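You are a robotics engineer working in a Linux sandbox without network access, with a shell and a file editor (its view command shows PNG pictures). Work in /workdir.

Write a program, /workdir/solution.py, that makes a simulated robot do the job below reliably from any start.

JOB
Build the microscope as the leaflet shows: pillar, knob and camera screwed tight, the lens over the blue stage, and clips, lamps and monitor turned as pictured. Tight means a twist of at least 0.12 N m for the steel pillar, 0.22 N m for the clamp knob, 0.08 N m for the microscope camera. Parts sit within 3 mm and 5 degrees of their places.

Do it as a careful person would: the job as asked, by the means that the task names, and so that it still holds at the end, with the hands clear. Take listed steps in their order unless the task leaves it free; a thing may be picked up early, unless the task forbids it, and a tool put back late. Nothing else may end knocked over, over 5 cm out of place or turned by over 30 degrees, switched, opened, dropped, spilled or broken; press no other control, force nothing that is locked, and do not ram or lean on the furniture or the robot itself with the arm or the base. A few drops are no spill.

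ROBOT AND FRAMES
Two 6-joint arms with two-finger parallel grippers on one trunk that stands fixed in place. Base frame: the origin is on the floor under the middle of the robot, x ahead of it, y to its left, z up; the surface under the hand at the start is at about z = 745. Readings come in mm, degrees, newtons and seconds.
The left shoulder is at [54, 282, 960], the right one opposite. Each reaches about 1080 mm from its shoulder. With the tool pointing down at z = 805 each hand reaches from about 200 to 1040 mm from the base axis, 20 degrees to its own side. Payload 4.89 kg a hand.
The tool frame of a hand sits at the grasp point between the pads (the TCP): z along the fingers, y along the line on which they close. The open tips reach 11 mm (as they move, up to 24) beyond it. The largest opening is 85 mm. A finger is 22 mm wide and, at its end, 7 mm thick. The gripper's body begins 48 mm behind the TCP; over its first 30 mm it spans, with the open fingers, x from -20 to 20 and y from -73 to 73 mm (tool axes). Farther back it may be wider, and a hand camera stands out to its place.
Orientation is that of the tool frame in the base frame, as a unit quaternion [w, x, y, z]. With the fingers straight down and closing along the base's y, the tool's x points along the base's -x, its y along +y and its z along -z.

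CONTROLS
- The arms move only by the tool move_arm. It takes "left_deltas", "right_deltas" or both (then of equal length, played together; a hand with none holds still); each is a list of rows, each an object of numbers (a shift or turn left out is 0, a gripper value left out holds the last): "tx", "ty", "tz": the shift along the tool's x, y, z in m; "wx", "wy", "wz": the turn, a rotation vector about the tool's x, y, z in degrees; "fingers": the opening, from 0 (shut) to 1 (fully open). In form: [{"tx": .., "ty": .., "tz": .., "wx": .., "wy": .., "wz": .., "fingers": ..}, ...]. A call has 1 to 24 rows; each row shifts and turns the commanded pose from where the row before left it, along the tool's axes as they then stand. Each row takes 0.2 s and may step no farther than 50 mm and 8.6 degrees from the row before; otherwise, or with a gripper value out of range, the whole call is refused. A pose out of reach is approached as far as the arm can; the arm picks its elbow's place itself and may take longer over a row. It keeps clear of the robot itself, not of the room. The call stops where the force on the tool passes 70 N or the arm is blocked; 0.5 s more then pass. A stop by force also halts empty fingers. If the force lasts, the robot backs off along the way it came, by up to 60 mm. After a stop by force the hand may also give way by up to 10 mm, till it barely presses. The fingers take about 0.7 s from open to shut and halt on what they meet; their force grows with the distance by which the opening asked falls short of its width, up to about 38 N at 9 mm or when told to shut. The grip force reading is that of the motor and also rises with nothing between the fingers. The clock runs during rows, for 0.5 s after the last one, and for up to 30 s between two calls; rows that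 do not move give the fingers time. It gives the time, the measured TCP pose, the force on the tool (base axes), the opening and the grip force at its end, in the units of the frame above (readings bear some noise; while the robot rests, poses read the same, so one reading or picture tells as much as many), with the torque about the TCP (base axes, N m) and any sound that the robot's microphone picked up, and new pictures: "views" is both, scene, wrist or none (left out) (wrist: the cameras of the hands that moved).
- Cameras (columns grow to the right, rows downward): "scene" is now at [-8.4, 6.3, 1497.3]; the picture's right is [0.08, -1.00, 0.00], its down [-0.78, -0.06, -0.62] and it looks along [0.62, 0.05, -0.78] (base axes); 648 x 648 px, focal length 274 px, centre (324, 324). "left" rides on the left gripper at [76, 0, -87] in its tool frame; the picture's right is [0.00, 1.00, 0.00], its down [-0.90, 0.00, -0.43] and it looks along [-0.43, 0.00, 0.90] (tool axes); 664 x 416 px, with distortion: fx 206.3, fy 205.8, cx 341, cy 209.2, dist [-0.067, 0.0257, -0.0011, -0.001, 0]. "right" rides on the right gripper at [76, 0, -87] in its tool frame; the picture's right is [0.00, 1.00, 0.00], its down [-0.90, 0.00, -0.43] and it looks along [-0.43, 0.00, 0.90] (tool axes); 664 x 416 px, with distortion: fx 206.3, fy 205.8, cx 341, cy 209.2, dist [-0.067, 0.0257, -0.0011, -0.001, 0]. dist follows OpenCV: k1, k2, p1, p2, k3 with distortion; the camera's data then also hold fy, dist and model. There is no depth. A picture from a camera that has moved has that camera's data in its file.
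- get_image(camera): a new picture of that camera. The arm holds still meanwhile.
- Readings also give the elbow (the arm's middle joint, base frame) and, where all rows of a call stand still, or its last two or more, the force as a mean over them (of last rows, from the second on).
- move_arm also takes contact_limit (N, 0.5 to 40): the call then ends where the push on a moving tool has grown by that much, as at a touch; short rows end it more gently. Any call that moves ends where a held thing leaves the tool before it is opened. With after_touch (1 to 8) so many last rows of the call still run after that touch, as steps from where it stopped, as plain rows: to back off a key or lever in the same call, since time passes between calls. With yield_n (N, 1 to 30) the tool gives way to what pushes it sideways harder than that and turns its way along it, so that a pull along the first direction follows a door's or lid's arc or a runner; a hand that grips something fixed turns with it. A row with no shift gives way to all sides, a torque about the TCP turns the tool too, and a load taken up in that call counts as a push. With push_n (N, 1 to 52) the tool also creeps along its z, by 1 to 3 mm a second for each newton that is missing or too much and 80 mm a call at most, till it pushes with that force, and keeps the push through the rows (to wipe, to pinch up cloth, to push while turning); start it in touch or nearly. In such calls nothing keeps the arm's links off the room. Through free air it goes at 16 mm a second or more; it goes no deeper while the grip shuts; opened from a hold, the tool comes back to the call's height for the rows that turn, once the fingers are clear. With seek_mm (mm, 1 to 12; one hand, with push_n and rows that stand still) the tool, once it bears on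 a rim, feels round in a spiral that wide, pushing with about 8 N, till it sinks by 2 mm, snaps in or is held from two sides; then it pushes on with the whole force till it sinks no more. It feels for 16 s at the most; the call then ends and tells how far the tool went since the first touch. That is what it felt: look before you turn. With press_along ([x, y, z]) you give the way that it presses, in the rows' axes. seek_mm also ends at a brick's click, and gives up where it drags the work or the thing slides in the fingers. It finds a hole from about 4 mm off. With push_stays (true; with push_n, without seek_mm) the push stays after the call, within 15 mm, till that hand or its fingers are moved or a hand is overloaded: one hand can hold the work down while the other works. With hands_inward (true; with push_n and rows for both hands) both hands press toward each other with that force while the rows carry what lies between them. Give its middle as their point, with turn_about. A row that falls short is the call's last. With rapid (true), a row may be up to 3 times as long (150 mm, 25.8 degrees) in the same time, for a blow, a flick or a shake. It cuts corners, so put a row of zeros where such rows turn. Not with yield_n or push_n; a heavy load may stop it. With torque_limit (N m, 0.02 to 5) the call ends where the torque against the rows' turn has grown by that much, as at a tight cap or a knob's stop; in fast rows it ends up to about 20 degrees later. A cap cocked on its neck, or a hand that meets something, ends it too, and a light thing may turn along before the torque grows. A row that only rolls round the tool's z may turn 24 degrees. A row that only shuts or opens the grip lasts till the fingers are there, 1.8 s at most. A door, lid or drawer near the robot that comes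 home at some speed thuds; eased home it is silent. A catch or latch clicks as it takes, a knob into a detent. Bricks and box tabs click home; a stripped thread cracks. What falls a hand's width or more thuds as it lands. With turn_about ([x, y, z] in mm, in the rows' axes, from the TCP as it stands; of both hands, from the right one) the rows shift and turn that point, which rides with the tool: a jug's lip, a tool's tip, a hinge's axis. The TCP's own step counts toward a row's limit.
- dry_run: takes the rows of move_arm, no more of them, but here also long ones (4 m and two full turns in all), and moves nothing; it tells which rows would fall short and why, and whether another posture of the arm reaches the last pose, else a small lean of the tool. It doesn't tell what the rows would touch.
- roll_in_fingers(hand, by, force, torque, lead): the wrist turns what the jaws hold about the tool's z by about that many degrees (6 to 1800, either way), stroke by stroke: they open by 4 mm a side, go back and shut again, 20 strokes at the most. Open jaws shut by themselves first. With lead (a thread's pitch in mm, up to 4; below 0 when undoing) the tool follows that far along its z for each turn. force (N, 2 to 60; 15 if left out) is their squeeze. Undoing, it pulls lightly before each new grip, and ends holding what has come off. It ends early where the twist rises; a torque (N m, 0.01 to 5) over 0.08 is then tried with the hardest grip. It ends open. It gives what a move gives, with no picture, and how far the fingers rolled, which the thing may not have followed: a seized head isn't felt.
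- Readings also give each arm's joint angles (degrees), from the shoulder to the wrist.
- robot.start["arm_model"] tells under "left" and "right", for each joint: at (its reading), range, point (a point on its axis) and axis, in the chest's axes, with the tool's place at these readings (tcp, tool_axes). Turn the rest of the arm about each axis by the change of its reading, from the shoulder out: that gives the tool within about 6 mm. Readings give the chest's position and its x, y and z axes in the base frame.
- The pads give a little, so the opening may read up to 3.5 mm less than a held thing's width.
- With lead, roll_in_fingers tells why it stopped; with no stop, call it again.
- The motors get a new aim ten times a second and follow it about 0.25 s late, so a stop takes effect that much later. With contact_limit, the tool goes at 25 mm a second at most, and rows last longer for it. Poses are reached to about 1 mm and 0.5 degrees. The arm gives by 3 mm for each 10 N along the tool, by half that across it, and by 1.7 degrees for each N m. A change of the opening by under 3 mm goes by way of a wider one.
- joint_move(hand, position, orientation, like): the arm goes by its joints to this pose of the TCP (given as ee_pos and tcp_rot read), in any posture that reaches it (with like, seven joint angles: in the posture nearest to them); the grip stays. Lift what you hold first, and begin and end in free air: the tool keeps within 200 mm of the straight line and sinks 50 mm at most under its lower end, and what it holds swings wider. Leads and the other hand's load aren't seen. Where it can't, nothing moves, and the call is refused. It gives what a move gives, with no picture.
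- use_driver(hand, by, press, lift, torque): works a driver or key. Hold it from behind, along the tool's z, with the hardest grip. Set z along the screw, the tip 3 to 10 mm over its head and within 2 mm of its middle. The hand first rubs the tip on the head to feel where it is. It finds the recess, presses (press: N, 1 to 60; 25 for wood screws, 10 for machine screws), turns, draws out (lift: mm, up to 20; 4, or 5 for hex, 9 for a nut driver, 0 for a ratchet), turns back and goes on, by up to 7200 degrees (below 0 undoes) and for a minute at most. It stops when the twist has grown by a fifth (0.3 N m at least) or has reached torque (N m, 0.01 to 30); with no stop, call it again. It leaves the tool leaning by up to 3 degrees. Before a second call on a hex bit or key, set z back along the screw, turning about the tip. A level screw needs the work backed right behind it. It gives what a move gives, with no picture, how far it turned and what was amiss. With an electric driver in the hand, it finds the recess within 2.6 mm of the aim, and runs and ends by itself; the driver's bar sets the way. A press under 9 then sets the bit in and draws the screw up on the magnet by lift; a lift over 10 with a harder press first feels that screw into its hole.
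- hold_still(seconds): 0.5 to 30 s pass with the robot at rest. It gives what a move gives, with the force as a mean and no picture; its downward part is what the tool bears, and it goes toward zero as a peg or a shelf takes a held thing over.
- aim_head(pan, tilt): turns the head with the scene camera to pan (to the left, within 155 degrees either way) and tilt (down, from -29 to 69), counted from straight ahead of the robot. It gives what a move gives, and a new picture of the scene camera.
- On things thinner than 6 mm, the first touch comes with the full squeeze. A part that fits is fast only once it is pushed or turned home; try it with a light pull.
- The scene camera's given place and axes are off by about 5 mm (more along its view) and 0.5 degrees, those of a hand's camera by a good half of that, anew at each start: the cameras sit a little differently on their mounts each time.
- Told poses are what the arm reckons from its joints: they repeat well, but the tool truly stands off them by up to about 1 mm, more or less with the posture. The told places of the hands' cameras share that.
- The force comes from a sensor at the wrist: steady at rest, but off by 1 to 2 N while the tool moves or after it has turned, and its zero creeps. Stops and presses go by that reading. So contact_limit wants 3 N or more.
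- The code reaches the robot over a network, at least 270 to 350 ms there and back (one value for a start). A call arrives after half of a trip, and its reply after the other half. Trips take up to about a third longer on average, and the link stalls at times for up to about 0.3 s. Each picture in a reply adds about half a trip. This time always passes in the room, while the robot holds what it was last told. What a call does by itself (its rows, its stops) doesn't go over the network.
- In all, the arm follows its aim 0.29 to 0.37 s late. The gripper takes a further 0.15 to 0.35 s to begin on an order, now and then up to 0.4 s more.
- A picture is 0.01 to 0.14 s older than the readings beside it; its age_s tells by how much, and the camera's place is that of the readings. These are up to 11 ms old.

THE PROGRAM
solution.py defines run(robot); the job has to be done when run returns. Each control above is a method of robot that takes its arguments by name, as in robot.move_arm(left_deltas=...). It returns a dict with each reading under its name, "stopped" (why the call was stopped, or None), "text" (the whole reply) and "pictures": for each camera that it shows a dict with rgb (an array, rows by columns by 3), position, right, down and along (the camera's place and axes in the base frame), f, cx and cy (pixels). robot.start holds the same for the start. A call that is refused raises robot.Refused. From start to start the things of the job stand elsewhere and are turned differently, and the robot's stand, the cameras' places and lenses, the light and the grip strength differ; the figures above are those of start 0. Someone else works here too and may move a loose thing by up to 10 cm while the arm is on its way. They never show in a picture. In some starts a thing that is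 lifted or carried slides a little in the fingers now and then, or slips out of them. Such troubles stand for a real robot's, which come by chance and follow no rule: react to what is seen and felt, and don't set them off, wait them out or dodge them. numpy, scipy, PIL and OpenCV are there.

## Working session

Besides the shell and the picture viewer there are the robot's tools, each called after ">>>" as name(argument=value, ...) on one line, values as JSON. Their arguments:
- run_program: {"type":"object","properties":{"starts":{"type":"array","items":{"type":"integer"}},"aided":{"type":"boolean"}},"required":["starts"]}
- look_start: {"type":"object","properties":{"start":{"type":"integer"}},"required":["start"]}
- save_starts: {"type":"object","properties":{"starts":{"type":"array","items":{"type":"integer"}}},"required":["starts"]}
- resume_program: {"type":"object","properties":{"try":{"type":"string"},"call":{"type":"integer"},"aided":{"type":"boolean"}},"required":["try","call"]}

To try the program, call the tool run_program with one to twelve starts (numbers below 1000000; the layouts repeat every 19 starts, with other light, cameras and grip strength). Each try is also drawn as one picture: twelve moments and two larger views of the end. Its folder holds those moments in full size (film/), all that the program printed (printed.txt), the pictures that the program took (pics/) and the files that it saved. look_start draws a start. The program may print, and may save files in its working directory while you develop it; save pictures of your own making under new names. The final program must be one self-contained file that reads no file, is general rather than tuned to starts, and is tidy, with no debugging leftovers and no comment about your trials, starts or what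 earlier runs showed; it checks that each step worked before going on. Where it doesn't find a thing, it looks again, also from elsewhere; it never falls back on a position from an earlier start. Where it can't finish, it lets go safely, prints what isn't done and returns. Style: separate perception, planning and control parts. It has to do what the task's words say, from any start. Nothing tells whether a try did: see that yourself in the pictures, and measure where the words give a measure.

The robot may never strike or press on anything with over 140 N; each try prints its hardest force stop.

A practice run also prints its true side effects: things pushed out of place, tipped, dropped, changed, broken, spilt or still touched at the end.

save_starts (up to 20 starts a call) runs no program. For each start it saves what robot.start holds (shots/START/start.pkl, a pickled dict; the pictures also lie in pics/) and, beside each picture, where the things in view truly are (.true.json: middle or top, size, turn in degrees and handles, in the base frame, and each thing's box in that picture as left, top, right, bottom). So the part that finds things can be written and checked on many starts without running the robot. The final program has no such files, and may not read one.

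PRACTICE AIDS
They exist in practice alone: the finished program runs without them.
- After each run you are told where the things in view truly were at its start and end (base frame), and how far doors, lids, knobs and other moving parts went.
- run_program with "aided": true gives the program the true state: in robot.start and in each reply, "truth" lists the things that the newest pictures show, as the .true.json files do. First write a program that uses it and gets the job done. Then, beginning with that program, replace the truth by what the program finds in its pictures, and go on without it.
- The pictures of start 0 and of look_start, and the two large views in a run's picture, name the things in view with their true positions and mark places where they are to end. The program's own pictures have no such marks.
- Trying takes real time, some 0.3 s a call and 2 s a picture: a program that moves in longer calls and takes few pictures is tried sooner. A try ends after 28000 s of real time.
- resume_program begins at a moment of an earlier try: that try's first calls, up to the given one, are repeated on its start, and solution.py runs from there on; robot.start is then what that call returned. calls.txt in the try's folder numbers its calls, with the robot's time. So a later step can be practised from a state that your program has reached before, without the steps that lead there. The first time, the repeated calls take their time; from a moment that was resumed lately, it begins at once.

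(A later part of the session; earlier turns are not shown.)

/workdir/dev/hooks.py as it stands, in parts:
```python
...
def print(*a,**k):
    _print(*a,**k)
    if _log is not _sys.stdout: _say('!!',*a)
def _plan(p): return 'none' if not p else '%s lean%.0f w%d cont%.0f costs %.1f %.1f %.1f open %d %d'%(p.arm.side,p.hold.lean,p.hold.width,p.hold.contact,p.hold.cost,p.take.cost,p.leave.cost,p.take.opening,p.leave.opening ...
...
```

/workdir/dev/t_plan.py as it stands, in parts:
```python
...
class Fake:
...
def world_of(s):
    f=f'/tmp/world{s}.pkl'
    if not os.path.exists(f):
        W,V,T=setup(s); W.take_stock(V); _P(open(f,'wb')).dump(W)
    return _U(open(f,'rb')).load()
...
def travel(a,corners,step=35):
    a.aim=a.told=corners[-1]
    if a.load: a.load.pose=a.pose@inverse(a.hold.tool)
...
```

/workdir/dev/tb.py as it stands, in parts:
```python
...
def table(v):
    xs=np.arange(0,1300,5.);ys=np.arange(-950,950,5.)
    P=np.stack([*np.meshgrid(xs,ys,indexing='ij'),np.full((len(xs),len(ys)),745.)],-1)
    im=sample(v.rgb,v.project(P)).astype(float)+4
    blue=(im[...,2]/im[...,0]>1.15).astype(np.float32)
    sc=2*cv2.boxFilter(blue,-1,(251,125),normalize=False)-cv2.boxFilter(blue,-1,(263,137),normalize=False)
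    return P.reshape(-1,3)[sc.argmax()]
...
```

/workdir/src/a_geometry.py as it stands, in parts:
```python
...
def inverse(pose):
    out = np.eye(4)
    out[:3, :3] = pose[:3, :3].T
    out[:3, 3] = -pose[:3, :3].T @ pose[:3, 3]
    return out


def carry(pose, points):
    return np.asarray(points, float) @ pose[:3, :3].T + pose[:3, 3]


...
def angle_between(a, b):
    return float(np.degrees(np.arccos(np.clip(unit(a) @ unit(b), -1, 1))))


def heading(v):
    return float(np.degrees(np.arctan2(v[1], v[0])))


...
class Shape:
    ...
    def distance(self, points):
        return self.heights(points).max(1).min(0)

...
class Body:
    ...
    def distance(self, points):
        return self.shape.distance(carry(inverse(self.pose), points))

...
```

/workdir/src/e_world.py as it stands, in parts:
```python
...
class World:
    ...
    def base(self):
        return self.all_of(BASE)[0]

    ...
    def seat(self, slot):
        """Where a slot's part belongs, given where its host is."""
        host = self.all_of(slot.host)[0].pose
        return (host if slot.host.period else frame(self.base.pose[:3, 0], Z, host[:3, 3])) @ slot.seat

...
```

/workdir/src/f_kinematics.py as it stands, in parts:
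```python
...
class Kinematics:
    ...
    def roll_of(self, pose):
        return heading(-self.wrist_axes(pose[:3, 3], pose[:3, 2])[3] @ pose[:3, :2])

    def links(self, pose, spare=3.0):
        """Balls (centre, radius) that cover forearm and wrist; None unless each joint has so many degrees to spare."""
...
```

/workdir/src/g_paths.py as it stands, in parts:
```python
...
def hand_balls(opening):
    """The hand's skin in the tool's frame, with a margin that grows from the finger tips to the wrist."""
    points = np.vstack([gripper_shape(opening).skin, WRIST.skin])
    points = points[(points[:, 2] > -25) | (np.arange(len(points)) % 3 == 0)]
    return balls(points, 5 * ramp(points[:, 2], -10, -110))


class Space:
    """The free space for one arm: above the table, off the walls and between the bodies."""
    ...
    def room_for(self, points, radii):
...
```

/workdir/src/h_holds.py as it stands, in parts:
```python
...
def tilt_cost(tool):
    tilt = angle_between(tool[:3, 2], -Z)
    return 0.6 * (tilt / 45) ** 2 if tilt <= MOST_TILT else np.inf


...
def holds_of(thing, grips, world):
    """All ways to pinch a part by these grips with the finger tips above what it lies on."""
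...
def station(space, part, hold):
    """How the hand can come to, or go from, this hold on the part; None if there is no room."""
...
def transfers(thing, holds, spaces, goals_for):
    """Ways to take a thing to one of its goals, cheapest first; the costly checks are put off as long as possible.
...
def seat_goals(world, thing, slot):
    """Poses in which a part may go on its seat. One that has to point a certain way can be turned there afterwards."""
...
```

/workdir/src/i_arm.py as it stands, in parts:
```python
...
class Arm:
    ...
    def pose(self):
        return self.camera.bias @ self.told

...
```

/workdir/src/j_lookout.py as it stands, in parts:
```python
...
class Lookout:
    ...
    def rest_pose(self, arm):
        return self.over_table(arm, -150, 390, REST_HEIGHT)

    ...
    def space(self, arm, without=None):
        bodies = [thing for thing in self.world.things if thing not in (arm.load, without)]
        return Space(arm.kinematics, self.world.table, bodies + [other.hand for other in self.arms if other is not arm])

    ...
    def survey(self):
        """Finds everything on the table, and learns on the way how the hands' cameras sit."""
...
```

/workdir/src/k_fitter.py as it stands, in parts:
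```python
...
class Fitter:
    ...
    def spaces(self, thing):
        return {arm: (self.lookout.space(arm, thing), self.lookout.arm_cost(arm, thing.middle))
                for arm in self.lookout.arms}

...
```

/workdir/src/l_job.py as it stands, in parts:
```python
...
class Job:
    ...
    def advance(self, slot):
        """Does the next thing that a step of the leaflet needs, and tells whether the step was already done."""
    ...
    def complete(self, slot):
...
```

```bash
cd /workdir && cat src/j_*.py src/k_*.py src/l_*.py
```

```text
# ======================================================================================
# Control: moving about and looking
# ======================================================================================

REST_HEIGHT, SURVEY_HEIGHT = TABLE_HEIGHT + 300, TABLE_HEIGHT + 215
LIKELY = 0.33       # the least likeness of a part seen from near by


class Lookout:
    """Moves the arms about the table, one at a time, and keeps the world up to date with what their cameras see."""

    def __init__(self, robot):
        self.robot, self.head = robot, Camera()
        self.arms = [Arm(robot, side) for side in ("left", "right")]
        self.world = World(View(robot.start["pictures"]["scene"], self.head))
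        self.head_place = np.array(robot.start["pictures"]["scene"]["position"])
        self.active = None

    def over_table(self, arm, ahead, outward, height, yaw=0.0):
        x, y, _ = self.world.table.pose[:3, 3]
        return pointing_down((max(x + ahead, 380), y + outward * np.sign(arm.kinematics.foot[1]), height), yaw)

    def rest_pose(self, arm):
        return self.over_table(arm, -150, 390, REST_HEIGHT)

    def arm_cost(self, arm, place):
        outward = (place[1] - self.world.table.pose[1, 3]) * np.sign(arm.kinematics.foot[1])
        return 2.5 * ramp(outward, 0, -350) + 0.3 * (arm is not self.active)

    def arm_for(self, place):
        return min(self.arms, key=lambda arm: self.arm_cost(arm, place) - 9 * bool(arm.load))

    def space(self, arm, without=None):
        bodies = [thing for thing in self.world.things if thing not in (arm.load, without)]
        return Space(arm.kinematics, self.world.table, bodies + [other.hand for other in self.arms if other is not arm])

    def use(self, arm):
        """Sends the arm that was at work to its rest, unless it is this one."""
        if self.active not in (arm, None):
            self.go(self.active, [self.rest_pose(self.active)])
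        self.active = arm

    def go(self, arm, goals):
        """Takes the tool to the first of the goals to which there is a clear path."""
        self.use(arm)
        space = self.space(arm)
        for goal in itertools.islice(goals, 8):
            if corners := space.path(arm.aimed, goal, arm.carried):
                return arm.travel(corners)
        raise Mishap("there is no clear path")

    def look(self, arm):
        view = arm.picture(self.world.floors)
        if arm.load:
            view.load = arm.load.at(arm.load.pose)
        return view

    def look_from(self, arm, pose):
        self.go(arm, [shift(-0.5 * rise, 0, rise) @ pose for rise in range(0, 160, 30)])
        return self.look(arm)

    def look_at(self, arm, thing, earlier=()):
        eyes = [view.eye for view in earlier]
        self.go(arm, viewpoints(self.space(arm), arm.carried, thing, self.world.screens(thing), eyes, arm.aimed))
        return self.look(arm)

    def sweep(self, arm, yaw=0.0):
        """Views of the arm's half of the table, from the outside in."""
        places = (-160, 390), (70, 390), (70, 130), (-160, 130)
        return [self.look_from(arm, self.over_table(arm, *place, SURVEY_HEIGHT, yaw)) for place in places]

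    def overview(self):
        sight = self.world.table.pose[:3, 3] - self.head_place
        reply = self.robot.aim_head(pan=heading(sight), tilt=angle_between(sight, Z) - 90)
        return View(reply["pictures"]["scene"], self.head)

    def survey(self):
        """Finds everything on the table, and learns on the way how the hands' cameras sit."""
        world, views = self.world, []
        for arm in self.arms:
            arm.travel([shift(z=max(0, REST_HEIGHT - arm.pose[2, 3])) @ arm.pose, self.rest_pose(arm)])
        world.read_overview(self.overview())
        for arm in self.arms[::-1]:
            own = self.sweep(arm)
            own += [self.look_from(arm, pointing_down((*world.base.middle[:2], SURVEY_HEIGHT - 30), yaw))
                    for yaw in (-100, 0, 100)]
            learn_table_colour(own)
            if not views:
                world.orient_base(own[-3:])
            seen_at = calibrate(own[-4:], world.base)
            if not views:
                world.base.pose = shift(z=TABLE_HEIGHT - seen_at[2, 3]) @ seen_at
            arm.camera.bias = shift(*(world.base.pose - seen_at)[:3, 3])
            views += own
        for thing in [world.table] + world.all_of(LEAFLET, *HOLDERS):
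            world.sharpen(thing, views)
        self.search(views)

    def examine(self, thing, count=2):
        """Looks closely at a loose part and refits it. Gives the views."""
        arm, views = self.arm_for(thing.middle), []
        for _ in range(count):
            views.append(self.look_at(arm, thing, views))
        self.world.recognise(thing, views)
        return views

    def take_stock(self, views):
        """Finds missing parts in the views and checks the doubtful ones from near by; those views are added."""
        refuted = []
        for _ in range(3):
            for thing in self.world.take_stock(views, refuted):
                if thing.score < CERTAIN:
                    guess = replace(thing)
                    views += self.examine(thing)
                    if thing.score < LIKELY:
                        self.world.things.remove(thing)
                        refuted.append(guess)
            if not refuted:
                break

    def search(self, views, near=None):
        """Looks for the missing parts: in these views, round a place, then all over the table and from other sides."""
        def round_about(yaws, out):
            centre = np.clip(near[:2], *(corner[:2] + side * 130 for corner, side in zip(self.world.table_area(), (1, -1))))
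            return [self.look_from(self.arm_for(near), pointing_down((*centre, SURVEY_HEIGHT), yaw) @ shift(x=out))
                    for yaw in yaws]

        def further_views():
            if near is not None:
                yield round_about((-80, 80), 20)
            for yaw in (0, 70, -70)[near is None:]:
                for arm in sorted(self.arms, key=lambda arm: arm is not self.active):
                    yield self.sweep(arm, yaw)

        more = further_views()
        views = list(views) + (next(more) if near is not None or not views else [])
        while True:
            self.take_stock(views)
            if not self.world.missing():
                return
            new = next(more, None)
            if new is None:
                return
            views = views[-14:] + new

    def lose(self, things, views=()):
        """Forgets where these parts were and searches for them."""
        for thing in things:
            self.world.things.remove(thing)
        self.search(views, things[0].middle)


# ======================================================================================
# Control: handling the parts
# ======================================================================================

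HOVER = 16          # height of a part over its host before it goes on
REGRIP_COST = 5.5   # a dearer way to the seat is worse than setting the part down and taking it anew


class Fitter:
    """Takes parts, puts them on their seats, turns them and screws them tight."""

    def __init__(self, lookout):
        self.lookout, self.world = lookout, lookout.world

    def spaces(self, thing):
        return {arm: (self.lookout.space(arm, thing), self.lookout.arm_cost(arm, thing.middle))
                for arm in self.lookout.arms}

    def workable(self, plans, thing, hover, limit=np.inf):
        """The first of the plans for which there are clear paths that the arm can follow, or None."""
        failed = []
        for cost, plan in plans:
            if cost > limit or len(failed) > 25:
                break
            hold, arm = plan.hold, plan.arm
            take, leave = plan.take.pose @ hold.tool, plan.leave.pose @ hold.tool
            if any(other is arm and sum(gap(pose, bad)) < 12 for other, bad in failed for pose in (take, leave)):
                continue
            space, back = self.lookout.space(arm, thing), shift(z=-standoff(hold, thing.shape))
            loaded = np.vstack([hand_balls(hold.width), balls(carry(inverse(hold.tool), thing.shape.skin), 0)])
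            if not (space.way_out(take @ back, hand_balls(plan.take.opening), 3)
                    and (not hover or space.way_out(shift(z=3) @ take, loaded, 3)) and self.in_reach(arm, take, back)):
                failed.append((arm, take))
            elif not (space.way_out(leave @ back, hand_balls(plan.leave.opening), 3)
                      and (not hover or space.way_out(shift(z=hover) @ leave, loaded, 3))
                      and self.in_reach(arm, leave, back)):
                failed.append((arm, leave))
            else:
                return plan
        return None

    def in_reach(self, arm, tool, back):
        self.lookout.use(arm)
        return arm.can_reach([shift(z=60) @ tool @ back, tool @ back, tool, shift(z=100) @ tool])

    def bring(self, thing, slot):
        """Takes a loose part to its slot, or else to a place where it can be gripped better."""
        kind, world = thing.kind, self.world
        views = self.lookout.examine(thing, 1 if thing.pose[2, 2] > 0.999 and not kind.twins else 2)
        self.expect(thing, views)
        holds = holds_of(thing, kind.grips, world)
        direct = [hold for hold in holds if lean_when_built(kind, hold) <= kind.lean]

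        def to_seat(limit):
            plans = transfers(thing, direct, self.spaces(thing), seat_goals(world, thing, slot))
            return self.workable(plans, thing, kind.entry + HOVER, limit)

        plan = to_seat(REGRIP_COST + 3 * thing.set_downs)
        aside = not plan and self.workable(transfers(thing, holds, self.spaces(thing), rest_goals(world, thing)),
                                           thing, HOVER)
        plan = plan or aside or to_seat(np.inf)
        if not plan:
            raise Mishap(f"there is no way to take the {kind.name}")
        self.pick(plan, thing, views)
        if aside:
            self.set_down(plan)
        else:
            self.put_on(plan, slot)

    def expect(self, thing, views):
        """Makes sure that a part and its neighbours are still where they were thought to be."""
        gone = self.world.gone_from(views[-1])
        gone = [thing] * bool(thing.score < LIKELY and thing not in gone and not thing.slot) + gone
        if gone:
            self.lookout.lose(gone, views[-1:])
            raise Mishap(f"the {gone[0].kind.name} was not where it had been seen")

    def approach(self, plan, thing):
        """Brings the open fingers before a part, and gives the view from there."""
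        self.lookout.use(plan.arm)
        tool = thing.pose @ plan.hold.tool @ shift(z=-standoff(plan.hold, thing.shape))
        plan.arm.set_fingers(plan.take.opening)
        self.lookout.go(plan.arm, [tool])
        return self.lookout.look(plan.arm)

    def reach_round(self, plan, thing):
        """Slides the open fingers round a part."""
        arm, tool = plan.arm, thing.pose @ plan.hold.tool
        arm.travel([tool @ shift(z=6 - standoff(plan.hold, thing.shape))], 8)
        if not (arm.creep(tool @ shift(z=-12), 3) and arm.creep(tool, 1.5, 4)):
            if gap(arm.pose, tool)[0] > 2.5:
                raise Mishap(f"the fingers met something on their way round the {thing.kind.name}")
            arm.follow([shift(z=1) @ arm.aimed])

    def pick(self, plan, thing, views):
        arm, planned = plan.arm, thing.pose
        views = [view for view in views if view.camera is arm.camera] + [self.approach(plan, thing)]
        self.world.confirm(thing, views)
        self.expect(thing, views)
        if max(gap(planned, thing.pose)) > 5:
            raise Mishap(f"the {thing.kind.name} lies otherwise than it seemed")
        self.reach_round(plan, thing)
        grip = arm.pose
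        if not arm.pinch(plan.hold.width):
            raise Mishap(f"the fingers did not close on the {thing.kind.name} as they should")
        off = inverse(thing.pose @ plan.hold.tool) @ grip
        arm.load, arm.hold = thing, replace(plan.hold, tool=plan.hold.tool @ shift(off[0, 3], 0, off[2, 3]))
        space = self.lookout.space(arm)
        rise = next((rise for rise in (24, 10) if space.is_clear([grip, shift(z=rise) @ grip], arm.carried, 3, True)), 3)
        arm.travel([shift(z=rise) @ arm.aimed], 4)

    def look_with_load(self, arm):
        """Takes a view, and finds in it how the load lies in the fingers."""
        view = self.lookout.look(arm)
        view.load = None
        arm.load.pose = pose_in_hand(arm.load, view)
        arm.hold = replace(arm.hold, tool=inverse(arm.load.pose) @ arm.pose)
        view.load = arm.load.at(arm.load.pose)
        return view

    def let_go(self, plan, thing):
        arm, arm.load = plan.arm, None
        arm.set_fingers(plan.hold.width - 2, plan.hold.width + 3, plan.leave.opening)
        arm.travel([arm.aimed @ shift(z=-standoff(plan.hold, thing.shape))], 8)

    def set_down(self, plan):
        arm, thing, goal = plan.arm, plan.arm.load, plan.leave.pose
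        self.lookout.go(arm, [shift(z=HOVER) @ goal @ arm.hold.tool])
        self.look_with_load(arm)
        arm.travel([shift(z=8) @ goal @ arm.hold.tool], 5)
        arm.creep(shift(z=-3) @ goal @ arm.hold.tool, 0.8, 3.5)
        self.let_go(plan, thing)
        thing.pose, thing.set_downs = canonical(thing.kind, goal), thing.set_downs + 1

    def put_on(self, plan, slot):
        arm, thing, world, kind = plan.arm, plan.arm.load, self.world, slot.kind
        on_seat = inverse(shift(z=kind.proud) @ world.seat(slot)) @ plan.leave.pose
        host = world.all_of(slot.host)[0]

        def tool_at(height):
            return shift(z=height) @ world.seat(slot) @ on_seat @ arm.hold.tool

        self.lookout.go(arm, [tool_at(kind.entry + HOVER + rise) for rise in (30, 0)])
        for height in (HOVER, 5):
            world.track(host, [self.look_with_load(arm)])
            arm.travel([tool_at(kind.entry + height)], 8)
        height = self.lower(arm, kind, tool_at(0))
        thing.slot = slot
        self.let_go(plan, thing)
        thing.pose = shift(z=height if kind.thread else 0) @ canonical(kind, world.seat(slot) @ on_seat)

    def lower(self, arm, kind, seated):
        """Pushes the load gently down to its seat, feeling for the hole if it catches. Gives the height that is left."""
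        def height():
            return arm.pose[2, 3] - seated[2, 3]

        def down_to(level, step):
            drop = arm.aimed[2, 3] - seated[2, 3] - level
            return drop < 0.5 or arm.creep(shift(z=-drop) @ arm.aimed, step)

        home = kind.proud + np.clip((kind.entry - kind.proud) / 2, 1.8, 3)
        for _ in range(4):
            stages = [(max(kind.entry - 19, kind.proud - 1.5), 1), (kind.proud + 8, 3), (kind.proud - 1.5, 1)]
            if all(down_to(*stage) for stage in stages) or height() < home:
                return height()
            arm.seek(8)
            if height() < home:
                return height()
        raise Mishap(f"the {kind.name} does not go down to its seat")

    def inspect(self, thing, count):
        """Looks at a built-in part and refits it."""
        arm, views = self.lookout.arm_for(thing.middle), []
        for _ in range(count):
            views.append(self.lookout.look_at(arm, thing, views))
        self.world.track_seated(thing, views)
        return views

    def swivel(self, thing, angle, views):
        """Turns a part on its pin, by the whole angle or as far as one hold allows."""
        kind = thing.kind
        clamped = kind is FOCUS_ARM and len(self.world.carried_by(thing)) > 1
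        shares = (1, 0.7, 0.5, 0.3) if abs(angle) > 30 else (1,)
        goals = [(3 * (1 - share), thing.pose @ turn(share * angle * Z)) for share in shares]

        def turned(plan):
            return angle * shares[[goal is plan.leave.pose for _, goal in goals].index(True)]

        def sweeps(plan):
            tools = [pose @ plan.hold.tool for pose in [thing.pose] + arc(thing.pose, turned(plan), 8)]
            return can_sweep(self.lookout.space(plan.arm, thing), tools, hand_balls(plan.hold.width))

        holds = holds_of(thing, [RING_GRIP] if clamped else kind.grips[:2 if kind is LAMP else 1], self.world)
        plans = transfers(thing, holds, self.spaces(thing), lambda arm, hold: goals)
        plan = self.workable((option for option in plans if sweeps(option[1])), thing, 0)
        if not plan:
            raise Mishap(f"there is no way to turn the {kind.name}")
        self.grip_seated(plan, thing, views)
        if not plan.arm.pinch(plan.hold.width):
            raise Mishap(f"the fingers did not close on the {kind.name} as they should")
        held = inverse(thing.pose) @ plan.arm.aimed
        poses = arc(thing.pose, turned(plan), 0.5 if clamped else 4)
        plan.arm.follow([pose @ held for pose in poses])
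        self.world.move(thing, poses[-1])
        self.let_go(plan, thing)

    def grip_seated(self, plan, thing, views):
        views = [view for view in views if view.camera is plan.arm.camera] + [self.approach(plan, thing)]
        self.world.track(thing, views)
        self.reach_round(plan, thing)

    def screw(self, thing, views):
        """Screws a part down till it takes its thread's torque."""
        kind, thread = thing.kind, thing.kind.thread

        def stay(arm, hold):
            return [(abs(arm.kinematics.roll_of(thing.pose @ hold.tool) - 60) / 60, thing.pose)]

        holds = [hold for hold in holds_of(thing, kind.grips, self.world) if hold.lean < 1]
        plan = self.workable(transfers(thing, holds, self.spaces(thing), stay), thing, 0)
        if not plan:
            raise Mishap(f"there is no way to screw the {kind.name}")
        arm = plan.arm
        self.grip_seated(plan, thing, views)
        calls = int(np.ceil(kind.proud / thread.pitch / 2))
        tight = any(arm.roll(720, thread) for _ in range(calls if thread.press else calls + 2))
        if thread.press and not tight and arm.pinch(plan.hold.width):
            idle = arm.torque[2]
            twists = [arm.press_and_twist(thread.press) - min(idle, 0.03) for _ in range(3)]
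            tight = max(twists) > thread.torque
            arm.set_fingers(plan.leave.opening + 6)
        arm.travel([arm.aimed @ shift(z=-standoff(plan.hold, thing.shape))], 8)
        seat = self.world.seat(thing.slot)
        self.world.move(thing, frame(arm.pose[:3, 0], Z, seat[:3, 3]) if kind.period else seat)
        thing.tight = tight
        if not tight:
            raise Mishap(f"the {kind.name} did not come tight")


# ======================================================================================
# The job
# ======================================================================================

ATTEMPTS = 12       # actions spent on one step of the leaflet before it is given up


class Job:
    """Works through the leaflet, and looks at each step's result before it goes on."""

    def __init__(self, robot):
        self.robot = robot
        self.lookout = Lookout(robot)
        self.world, self.fitter = self.lookout.world, Fitter(self.lookout)

    def misturn(self, thing):
        """The angle by which a built-in part still has to be turned, if that is more than its slot allows."""
        angle = heading((inverse(thing.pose) @ self.world.seat(thing.slot))[:2, 0])
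        return angle if thing.slot.slack and abs(angle) > thing.slot.slack else 0.0

    def fault(self, slot):
        thing = self.world.built_in(slot)
        if thing is None:
            return "is not in its place"
        if slot.kind.thread and not thing.tight:
            return "is not tight"
        return "is not turned as pictured" if self.misturn(thing) else None

    def fetch(self, slot):
        if not any(thing.kind is slot.kind for thing in self.world.loose_parts):
            self.lookout.search([])
        parts = [thing for thing in self.world.loose_parts if thing.kind is slot.kind]
        if not parts:
            raise Mishap(f"no {slot.kind.name} is to be seen")
        self.fitter.bring(max(parts, key=lambda thing: (thing.set_downs, thing.score)), slot)

    def check(self, thing):
        """Looks whether a part sits on its seat; if not, it counts as loose again. Gives the views."""
        kind = thing.kind
        views = self.fitter.inspect(thing, 2 if thing.slot.slack else 1)
        if thing.score < POSSIBLE:
            views = self.fitter.inspect(thing, 3)
        if thing.score < POSSIBLE:
            self.lookout.lose(self.world.carried_by(thing), views)
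            raise Mishap(f"the {kind.name} is not on its seat")
        return views

    def advance(self, slot):
        """Does the next thing that a step of the leaflet needs, and tells whether the step was already done."""
        thing = self.world.built_in(slot)
        if thing is None:
            self.fetch(slot)
            return False
        views = self.check(thing)
        if slot.kind.thread and not thing.tight:
            self.fitter.screw(thing, views)
        elif self.misturn(thing):
            self.fitter.swivel(thing, self.misturn(thing), views)
        else:
            return True
        return False

    def recover(self, mishap):
        raise mishap

    def complete(self, slot):
        for _ in range(ATTEMPTS):
            try:
                if self.advance(slot):
                    return True
            except Mishap as mishap:
                print(f"{mishap}; trying again")
                self.recover(mishap)
        return False

    def do(self):
        self.lookout.survey()
        for slot in LEAFLET_STEPS:
            if not self.complete(slot):
                break
        self.lookout.use(None)
        for slot in LEAFLET_STEPS:
            if self.fault(slot):
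                print(f"Not done: the {slot.kind.name} {self.fault(slot)}.")


def run(robot):
    cv2.setNumThreads(1)
    Job(robot).do()
```

```bash
cd /workdir && cat dev/wrap.py dev/hooks.py dev/replay.py dev/rec.py dev/t_plan.py dev/plan_all.sh dev/S.py dev/data.py
```

```text
# ---- dev harness (appended by build.py --dev) ----
import sys as _sys, os as _os, pickle as _pk, time as _tm, traceback as _tb
_sys.path.insert(0,'/workdir/dev')
from rec import Recorder
np.set_printoptions(precision=1,suppress=True,linewidth=220)
_S={'robot':None,'truth':[], 'depth':0}
_named={n:v for n,v in list(globals().items()) if isinstance(v,Kind)}
_named.update({n+'.shape':v.shape for n,v in list(_named.items())}); _named.update({f'slot{i}':s for i,s in enumerate(LEAFLET_STEPS)})
_ids={id(v):n for n,v in _named.items()}
class _P(_pk.Pickler):
    def persistent_id(s,o):
        if o is _S['robot']: return 'robot'
        if isinstance(o,type) and globals().get(o.__name__) is o and o.__module__==Job.__module__: return 'class:'+o.__name__
        if isinstance(o,View): return 'view'
        return _ids.get(id(o))
class _U(_pk.Unpickler):
    def persistent_load(s,n): return _S['robot'] if n=='robot' else None if n=='view' else globals()[n[6:]] if n.startswith('class:') else _named[n]
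def _say(*a): print('%4d'%(_S['robot'].n-1),' '*_S['depth'],*a,flush=True)
def _d(a,b,axes=None):
    axes=shift(*a[:3,3]) if axes is None else axes
    m=inverse(axes)@b@inverse(a)@axes; return str(np.r_[m[:3,3],rotvec_of(m)]).replace('  ',' ').replace('  ',' ')
def _tr(th):
    T=[t for t in getattr(_S['robot'],'truth',[]) if t['name'].endswith(th.kind.name)]
    s=' %s sc%.2f tilt%.0f'%(th.kind.name,th.score,angle_between(th.pose[:3,2],Z))
    if not T: return s+' at %s'%th.middle
    t=min(T,key=lambda t:norm(th.middle-t['centre']))
    return s+' err%s truetilt%s'%(th.middle-t['centre'],t['tilt'])+(' dyaw%.1f'%wrap(heading(th.pose[:3,0])-t['yaw'],th.kind.period) if th.kind.period and t['tilt']<30 else '')
def _hook(owner,name,before=None,after=None):
    f=globals()[name] if owner is None else getattr(owner,name,None)
    if f is None: return
    def g(*a,**k):
        m=before(*a,**k) if before else None
        r=f(*a,**k)
        if after: after(m,r,*a,**k)
        return r
    if owner is None: globals()[name]=g
    else: setattr(owner,name,g)
def _ck(job,slot,*a):
    if not isinstance(_S['robot'],Recorder): return
    _os.makedirs('ck',exist_ok=True); _P(open('ck/%04d.pkl'%(_S['robot'].n-1),'wb')).dump(job)
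exec(open('/workdir/dev/hooks.py').read())
def _resume(robot,path):
    job=_U(open(path,'rb')).load(); job.lookout.survey=lambda: job.lookout.__dict__.pop('survey'); job.do(); return job
_run=run
def run(robot):
    _S['robot']=robot=Recorder(robot); t0=_tm.time(); cv2.setNumThreads(1)
    try:
        if robot.start['clock']>1:
            path=open('/workdir/dev/resume.txt').read().strip(); robot.n=int(path[-8:-4])+1; _resume(robot,path)
        else: _run(robot)
    except Exception: print(_tb.format_exc()[-1500:])
    import resource
    print('END calls %d pictures %d real %.0f cpu %.0f mem %d'%(robot.n,robot.pics,_tm.time()-t0,_tm.process_time(),resource.getrusage(0).ru_maxrss/1000))
_log=open('trace.txt','w') if _os.path.basename(_os.getcwd())!='workdir' else _sys.stdout
_print=print
def _say(*a): _print('%4d'%(_S['robot'].n-1),*a,file=_log,flush=True)
def print(*a,**k):
    _print(*a,**k)
    if _log is not _sys.stdout: _say('!!',*a)
def _plan(p): return 'none' if not p else '%s lean%.0f w%d cont%.0f costs %.1f %.1f %.1f open %d %d'%(p.arm.side,p.hold.lean,p.hold.width,p.hold.contact,p.hold.cost,p.take.cost,p.leave.cost,p.take.opening,p.leave.opening)
_hook(Job,'advance',lambda j,s,*a:(_ck(j,s),_say('== ',s.kind.name,'cpu%.0f'%_tm.process_time()) if not j.world.built_in(s) else None))
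_hook(World,'take_stock',None,lambda m,r,w,*a:_say('stock',*[_tr(t)+';' for t in r if len(r)<5 or t.score<0.45],'missing',[k.name for k in w.missing()]))
_hook(None,'calibrate',None,lambda m,r,v,b:_say('calib',_d(np.eye(4),v[0].camera.offset),r[:3,3],'%.1f'%heading(r[:3,0])))
_hook(Lookout,'examine',lambda l,t,*a:t.pose,lambda m,r,l,t,*a:_say('examine',_tr(t)))
_hook(World,'confirm',lambda w,t,v:t.pose,lambda m,r,w,t,v:_say('confirm',_tr(t),_d(m,t.pose)))
_hook(World,'track',lambda w,t,v:t.pose,lambda m,r,w,t,v:_say('  track',t.kind.name,'%.2f'%t.score,_d(m,t.pose)) if _sys._getframe(2).f_code.co_name not in('track','track_seated') else None)
_hook(World,'track_seated',None,lambda m,r,w,t,v:_say('seated',_tr(t),'off seat',_d(w.seat(t.slot),t.pose)))
_hook(None,'pose_in_hand',None,lambda m,r,l,v:_say('  in hand %.2f'%agreement(l.at(r),[v]),_d(l.pose,r,v.hand.pose@shift(z=10))))
_hook(Fitter,'workable',lambda *a:_tm.process_time(),lambda m,r,*a:_say('plan',_plan(r),'%.1fs'%(_tm.process_time()-m)))
_hook(Fitter,'lower',lambda f,arm,*a:arm.force,lambda m,r,f,arm,*a:_say('lowered %.1f'%r,'force',arm.force-m))
_hook(Fitter,'swivel',lambda f,t,a,*x:_say('swivel %.1f'%a))
_hook(Fitter,'set_down',lambda *a:_say('set down'))
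_hook(Arm,'pinch',lambda a,w:a.force,lambda m,r,a,w:_say('pinch',w,a.opening,a.force-m))
_hook(Arm,'creep',lambda a,*x:a.force,lambda m,r,a,g,*x:None if r else _say('  touch %.1f short'%gap(a.pose,g)[0],a.force-m))
_hook(Arm,'seek',lambda a,*x:a.pose,lambda m,r,a,*x:_say('  SEEK',(a.pose-m)[:3,3]))
_hook(Arm,'roll',lambda a,*x:a.pose,lambda m,r,a,*x:_say('roll',r,_S['robot'].last.get('fingers rolled'),(a.pose-m)[:3,3]))
_hook(Arm,'press_and_twist',None,lambda m,r,a,*x:_say('twist',r))
# python3 dev/replay.py RUN FROM [TO]
import sys; sys.path.insert(0,'/workdir/dev')
exec(open('/workdir/dev/S.py').read()); exec(compile(open('/workdir/dev/wrap.py').read(),'wrap.py','exec'))
from rec import Replay, Done
def folder(run): return sorted(glob.glob('/workdir/runs/'+(f'{int(run):03d}_*' if '_' not in str(run) else '%03d_start%s'%(int(run.split('_')[0]),run.split('_')[1]))))[0]
def checkpoint(run,n):
    _S['robot']=Replay(folder(run)); f=[f for f in sorted(glob.glob(folder(run)+'/ck/*.pkl')) if int(f[-8:-4])<=n][-1]
    return _U(open(f,'rb')).load()
def view_at(run,n,job):
    d=Replay(folder(run)).load(n); h=next(iter(d['pictures'])); v=mkview(d,h,{a.side:a.camera for a in job.lookout.arms}.get(h,job.lookout.head)); v.floors=job.world.floors; return v
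def replay(run,n,end=1e9):
    _S['robot']=r=Replay(folder(run),n,end)
    try: _resume(r,f'{folder(run)}/ck/{n:04d}.pkl') if n else _run(r)
    except Done as e: print(e)
if __name__=='__main__': replay(sys.argv[1],*map(int,sys.argv[2:]))
import pickle as _pk, os as _os, cv2
class Recorder:
    """dev only: saves every reply"""
    def __init__(s,robot):
        s._r=robot; s.start=robot.start; s.Refused=robot.Refused; s.n=0; s.pics=0; s.truth=[]
        _os.makedirs('rec',exist_ok=True); s._log=open('replies.txt','w'); s._save('start',{},robot.start)
    def _save(s,name,kw,r):
        d=dict(r); d['call']=(name,kw); s.last=r
        if d.get('pictures'):
            s.pics+=1; s.truth=r.get('truth') or []
            for c,p in d['pictures'].items(): p['tag']=s.n
            d['pictures']={c:dict(p,rgb=cv2.imencode('.png',p['rgb'])[1]) for c,p in d['pictures'].items()}
        _pk.dump(d,open(f'rec/{s.n:04d}.pkl','wb'))
        k={a:(b if not a.endswith('deltas') else f'{len(b)} rows') for a,b in kw.items()}
        s._log.write(f'#### {s.n} {name} {k}\n{r.get("text")}\n'); s._log.flush()
        s.n+=1
    def __getattr__(s,name):
        f=getattr(s._r,name)
        def g(**kw):
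            try: r=f(**kw)
            except s.Refused as e:
                s._save(name,kw,dict(text='REFUSED '+str(e),refused=str(e))); raise
            s._save(name,kw,r); return r
        return g
class Done(BaseException): pass
class Replay:
    class Refused(Exception): pass
    def __init__(s,folder,n=0,end=1e9):
        s.folder=folder; s.truth=[]; s.end=end; s.start=s.load(0); s.n=n+1; s.pics=0
    def load(s,n):
        f=f'{s.folder}/rec/{n:04d}.pkl'
        if n>s.end or not _os.path.exists(f): raise Done('end of record')
        d=_pk.load(open(f,'rb')); s.last=d
        for p in (d.get('pictures') or {}).values(): p['rgb']=cv2.imdecode(p['rgb'],1); s.truth=d.get('truth') or []
        return d
    def __getattr__(s,name):
        def g(**kw):
            d=s.load(s.n); s.n+=1
            if d['call'][0]!=name or set(d['call'][1])!=set(kw): raise Done(f'diverged at {s.n-1}')
            return d
        return g
# offline planner test on the survey data: pretends that every move works
import sys; sys.path.insert(0,'/workdir/dev')
exec(open('/workdir/dev/replay.py').read().split("if __name__")[0])
exec(open('/workdir/dev/data.py').read().replace('from S import *',''))
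exec(open('/workdir/dev/t_find.py').read().replace('from data import *','').split("if __name__")[0])
import os
class Fake:
    n=1
    def dry_run(s,**k): return {'text':''}
def world_of(s):
    f=f'/tmp/world{s}.pkl'
    if not os.path.exists(f):
        W,V,T=setup(s); W.take_stock(V); _P(open(f,'wb')).dump(W)
    return _U(open(f,'rb')).load()
out=[]
def _say(*a): pass
_S["robot"]=Fake()
for s in map(int,sys.argv[1:]): world_of(s)
def _say(*a): pass
def travel(a,corners,step=35):
    a.aim=a.told=corners[-1]
    if a.load: a.load.pose=a.pose@inverse(a.hold.tool)
Arm.travel=travel
def setf(a,*o): a.opening=o[-1]
Arm.set_fingers=setf
def pinch(a,w): a.opening=w; return True
Arm.pinch=pinch; Arm.creep=lambda a,g,*x:travel(a,[g]) or True; Arm.follow=lambda a,p,**k:travel(a,p) or True; Arm.roll=lambda *a:True
class FV:
    def __init__(s,a): s.eye=carry(a.pose,HAND_CAMERA); s.camera=a.camera
Arm.picture=lambda a,f:FV(a)
def ok(w,t,v): t.score=0.7
World.recognise=World.confirm=World.track=World.track_seated=ok; World.gone_from=lambda *a:[]
pose_in_hand=lambda l,v:l.pose
_hook(Fitter,'workable',lambda *a:time.process_time(),lambda m,p,f,pl,t,*a:out.append('%s:%s'%(t.kind.name.split()[-1][:3],'NONE' if not p else '%s%d/%.1f'%(p.arm.side[0],round(p.hold.lean),p.hold.cost+p.take.cost+p.leave.cost))+('(%.0fs)'%(time.process_time()-m) if time.process_time()-m>2 else '')))
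_hook(Fitter,'swivel',lambda f,t,a,*x:out.append('T%d'%a)); _hook(Fitter,'set_down',lambda *a:out.append('DOWN'))
for s in map(int,sys.argv[1:]):
    r=_S['robot']=Fake(); r.start=survey(s)[0][0]; out.clear(); W=world_of(s); t0=time.process_time()
    job=Job(r); job.world=job.lookout.world=job.fitter.world=W
    job.lookout.survey=lambda:[travel(a,[job.lookout.rest_pose(a)]) for a in job.lookout.arms]
    def rec(m): raise m
    job.recover=rec
    try: job.do()
    except Mishap as e: out.append('MISHAP '+_tb.format_exc().split('\n')[-9 if 'path' in str(e) else -2])
    print(s,' '.join(out),'%.0fs'%(time.process_time()-t0),flush=True)
cd /workdir; export OMP_NUM_THREADS=1 OPENBLAS_NUM_THREADS=1; (python3 dev/t_plan.py 0 1 2 3 4 5 6 7 8 9 > /tmp/o1 2>&1 &  python3 dev/t_plan.py 10 11 12 13 14 15 16 17 18 >/tmp/o2 2>&1; wait); cat /tmp/o1 /tmp/o2 | grep -v "Not done" | cut -c1-330
# loads the solution's sources as one module, plus dev helpers
import glob as _g, sys
sys.path.insert(0,'/workdir/dev')
for _f in sorted(_g.glob('/workdir/src/*.py')): exec(compile(open(_f).read(),_f,'exec'))
from ld import *
from vw import grid as mosaic, gam
def q2T(d,h):
    q=d[h+'_tcp_rot']; T=shift(*d[h+'_ee_pos']); T[:3,:3]=Rotation.from_quat([q[1],q[2],q[3],q[0]]).as_matrix(); return T
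def mkview(d,h,cam):
    hand=Body(gripper_shape(round(d[h+'_opening'])),q2T(d,h)) if h+'_opening' in d else None
    v=View(d['pictures'][h],cam,hand); v.reply=d; v.name=h; return v
def fileview(run,n,cams):
    import json
    f=_g.glob(f'{rundir(run)}/pics/{n:03d}_*.png')[0]; h=f.split('_')[-1][:-4]
    p=json.load(open(f[:-4]+'.json')); p['rgb']=cv2.imread(f)[:,:,::-1].copy()
    T=told_pose(p)@turn(-90*Z)@turn(25.5*Y)@shift(-76,0,86.5)
    v=View(p,cams[h],Body(gripper_shape(85),T)); v.name=h; return v
def draw(v,bodies,c=None,size=None,n=400,others=(),label='',match=True):
    c=bodies[0].middle if c is None else np.array(c,float); size=size or bodies[0].shape.reach*2.4
    a=unit(c-v.eye); d=norm(c-v.eye); r=np.cross(a,Z)
    if norm(r)<0.3: r=-v.pose[:3,0]-a*(-v.pose[:3,0]@a)
    r=unit(r); dn=np.cross(a,r); u=(np.arange(n)-(n-1)/2)*size/n
    im=gam(sample(v.rgb,v.project(c+u[None,:,None]*r+u[:,None,None]*dn),cv2.INTER_CUBIC)[:,:,::-1]).copy()
    for b in bodies:
        o=Outline(b,v,[x for x in others if x is not b])
        if not o.count: continue
        o.match(2); q=o.points-v.eye; z=q@a
        for x,y,m,ql in zip(q@r/z*d*n/size+(n-1)/2,q@dn/z*d*n/size+(n-1)/2,o.miss,o.quality):
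            if abs(x)<5000 and abs(y)<5000: cv2.circle(im,(int(x*16),int(y*16)),14,(0,255,0) if (abs(m)<0.7 and ql>0.3) or not match else (0,0,255),-1,cv2.LINE_AA,4)
    cv2.putText(im,label,(3,13),0,0.45,(0,255,255),1)
    return im
from S import *
import glob
def survey(layout):
    d=glob.glob(f'/workdir/runs/01[12]_start{19+layout}')[0]; out=[]
    for f in sorted(glob.glob(d+'/rec/*.pkl')):
        r=pickle.load(open(f,'rb'))
        if r.get('pictures'):
            for p in r['pictures'].values(): p['rgb']=cv2.imdecode(p['rgb'],1)
            out.append(r)
    truth=[]
    for r in out:
        for t in r['truth']:
            if not any(u['name']==t['name'] and norm(np.subtract(u['centre'],t['centre']))<5 for u in truth): truth.append(t)
    return out,truth
KINDS={'microscope base':BASE,'stage plate':PLATE,'stage clip':CLIP,'spot lamp':LAMP,'steel pillar':PILLAR,'spacer sleeve':SLEEVE,'focus arm':FOCUS_ARM,'brass washer':WASHER,'clamp knob':KNOB,'zoom lens':LENS,'microscope camera':CAMERA,'small monitor':MONITOR,'peg board':PEG_BOARD,'parts board':PARTS_BOARD}
def upright_pose(t):
    k=KINDS[t['name']]; m=k.shape.middle
    return shift(*t['centre'][:2],t['foot_top_z'][0])@turn(t['yaw']*Z)@shift(-m[0],-m[1],0)
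```

View /workdir/start0/pics/000_scene.png

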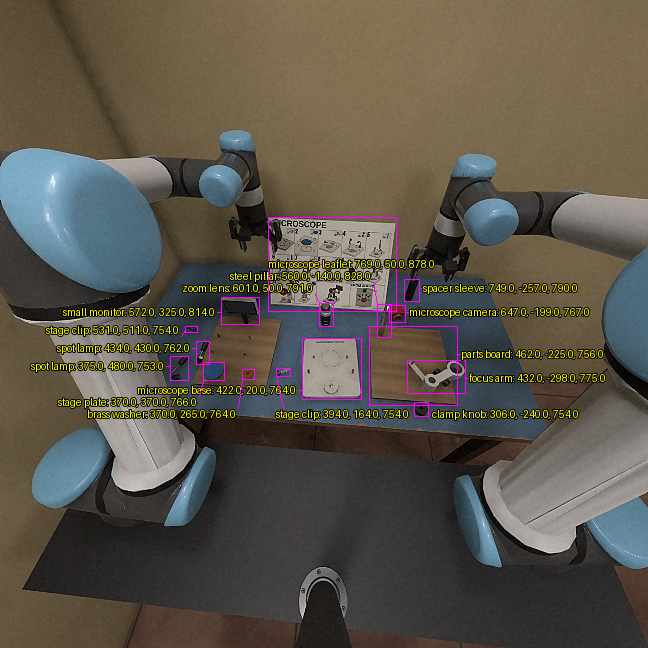

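```bash
cd /workdir && ls /tmp/world*.pkl; ls runs; ls pics | head -50; export OMP_NUM_THREADS=1; time timeout 500 python3 dev/t_plan.py 12 | cut -c1-600
```

```text
/tmp/world12.pkl
002_start1
003_start0
004_start0
005_start0
006_start0
007_start0
008_start0
009_start0
010_start0
011_start20
011_start21
011_start22
011_start23
011_start24
011_start25
011_start26
011_start27
011_start28
012_start19
012_start29
012_start30
012_start31
012_start32
012_start33
012_start34
012_start35
012_start36
012_start37
013_start0
Not done: the spot lamp is not in its place.
Not done: the steel pillar is not in its place.
Not done: the spacer sleeve is not in its place.
Not done: the focus arm is not in its place.
Not done: the brass washer is not in its place.
Not done: the clamp knob is not in its place.
Not done: the zoom lens is not in its place.
Not done: the microscope camera is not in its place.
Not done: the small monitor is not in its place.
12 pla:l0/0.8 cli:l0/0.2 cli:l0/0.2 lam:l45/1.4 lam:NONE lam:l90/1.5 DOWN lam:NONE lam:l90/0.5 DOWN lam:NONE lam:l90/0.5 DOWN lam:NONE lam:l90/0.5 DOWN lam:NONE lam:l90/0.5 DOWN lam:NONE lam:l90/0.5 DOWN lam:NONE lam:l90/0.5 DOWN lam:NONE lam:l90/0.5 DOWN lam:NONE lam:l90/0.5 DOWN lam:NONE lam:l90/0.5 DOWN lam:NONE lam:l90/0.5 DOWN lam:NONE lam:l90/0.5 DOWN 13s
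real	0m13.513s
user	0m13.432s
sys	0m0.080s
```

```bash
cd /workdir && cat > /tmp/dbg1.py <<'EOF'
import sys
sys.argv=['x']
exec(open('/workdir/dev/t_plan.py').read())
s=12
r=_S['robot']=Fake(); r.start=survey(s)[0][0]; W=world_of(s)
job=Job(r); job.world=job.lookout.world=job.fitter.world=W
for a in job.lookout.arms: travel(a,[job.lookout.rest_pose(a)])
for slot in LEAFLET_STEPS[:4]: job.complete(slot)
slot=LEAFLET_STEPS[4]
print(W.base.pose[:3,3],heading(W.base.pose[:3,0]),W.table.pose[:3,3])
for t in W.things: print(t.kind.name,t.middle,round(angle_between(t.pose[:3,2],Z)))
job.advance(slot)
thing=[t for t in W.loose_parts if t.kind is LAMP][0]
holds=[h for h in holds_of(thing,LAMP.grips,W) if h.lean<=LAMP.lean]
print(len(holds))
sp=job.fitter.spaces(thing)
g=seat_goals(W,thing,slot)
print(len(g(None,holds[0])))
for i,(c,p) in zip(range(20),transfers(thing,holds,sp,g)):
    print('%.2f'%c,_plan(p),round(heading((inverse(W.seat(slot))@p.leave.pose)[:3,0])))
EOF
export OMP_NUM_THREADS=1; python3 /tmp/dbg1.py
```

```text
[503.2  15.5 745. ] -1.363087532380221 [577.1  45.9 745. ]
leaflet [758.7  27.6 878. ] 0
base [503.8  39.8 766. ] 0
peg board [435.6 305.  759. ] 0
parts board [ 469.2 -219.2  756. ] 0
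small monitor [545.5 308.  814. ] 0
focus arm [ 407.9 -270.7  775. ] 0
microscope camera [ 479.2 -108.7  777.8] 0
stage plate [503.2  15.5 767. ] 0
brass washer [340.  260.9 764.6] 0
zoom lens [ 598.7 -260.4  801.5] 0
spacer sleeve [296.9 -97.1 790.2] 0
steel pillar [ 569.6 -137.   828. ] 0
clamp knob [ 420.2 -418.8  754.6] 0
spot lamp [448.9  60.4 803. ] 0
spot lamp [431.  444.3 759.6] 106
stage clip [465.7  16.4 773. ] 0
stage clip [540.7  14.6 773. ] 0
98
24
```

```bash
cd /workdir && cat >> /tmp/dbg1.py <<'EOF'
def why(space,part,hold):
    tool, shut = part.pose @ hold.tool, hand_balls(hold.width)
    if not np.isfinite(tilt_cost(tool)): return 'tilt'
    if abs(space.kinematics.roll_of(tool)) > 160: return 'roll'
    L=space.kinematics.links(tool)
    if L is None: return 'ik'
    if part.distance(carry(tool, shut[:, :3])).min() < -1.2: return 'self'
    for nm,(P,R) in dict(links=(L[:,:3],L[:,3]),hand=(carry(tool,shut[:,:3]),shut[:,3])).items():
        if space.room_for(P,R)<GRAZING:
            if Space(space.kinematics,space.table,[]).room_for(P,R)<GRAZING: return nm+' table/wall'
            return nm+' '+min(((b.distance(P)-R).min(),getattr(getattr(b,'kind',None),'name','hand')) for b,_,_ in space.boxes)[1]
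    return 'ok' if station(space,part,hold) else 'open'
from collections import Counter
for arm in sp:
    print(arm.side,Counter((why(sp[arm][0],thing,h),round(h.lean)) for h in holds))
    good=[h for h in holds if why(sp[arm][0],thing,h)=='ok']
    print(Counter(why(sp[arm][0],thing.at(p),h) for h in good for c,p in g(arm,h)))
print(thing.pose)
EOF
export OMP_NUM_THREADS=1; python3 /tmp/dbg1.py | tail -9
```

```text
24
left Counter({('self', 30): 15, ('roll', 30): 10, ('links table/wall', 45): 10, ('links table/wall', 60): 10, ('self', 60): 9, ('roll', 61): 6, ('self', 45): 6, ('links table/wall', 30): 5, ('self', 61): 4, ('self', 47): 3, ('roll', 54): 3, ('roll', 47): 3, ('roll', 60): 3, ('links table/wall', 61): 2, ('links table/wall', 54): 2, ('self', 52): 2, ('roll', 52): 2, ('roll', 45): 2, ('self', 54): 1})
Counter()
right Counter({('roll', 30): 15, ('ik', 30): 15, ('ik', 60): 14, ('ik', 45): 10, ('ik', 61): 9, ('roll', 45): 8, ('roll', 60): 8, ('ik', 47): 6, ('ik', 52): 4, ('ik', 54): 3, ('roll', 61): 3, ('roll', 54): 3})
Counter()
[[ -0.9  -0.    0.5 617.1]
 [  0.5  -0.    0.9 430.2]
 [  0.    1.    0.  753. ]
 [  0.    0.    0.    1. ]]
```

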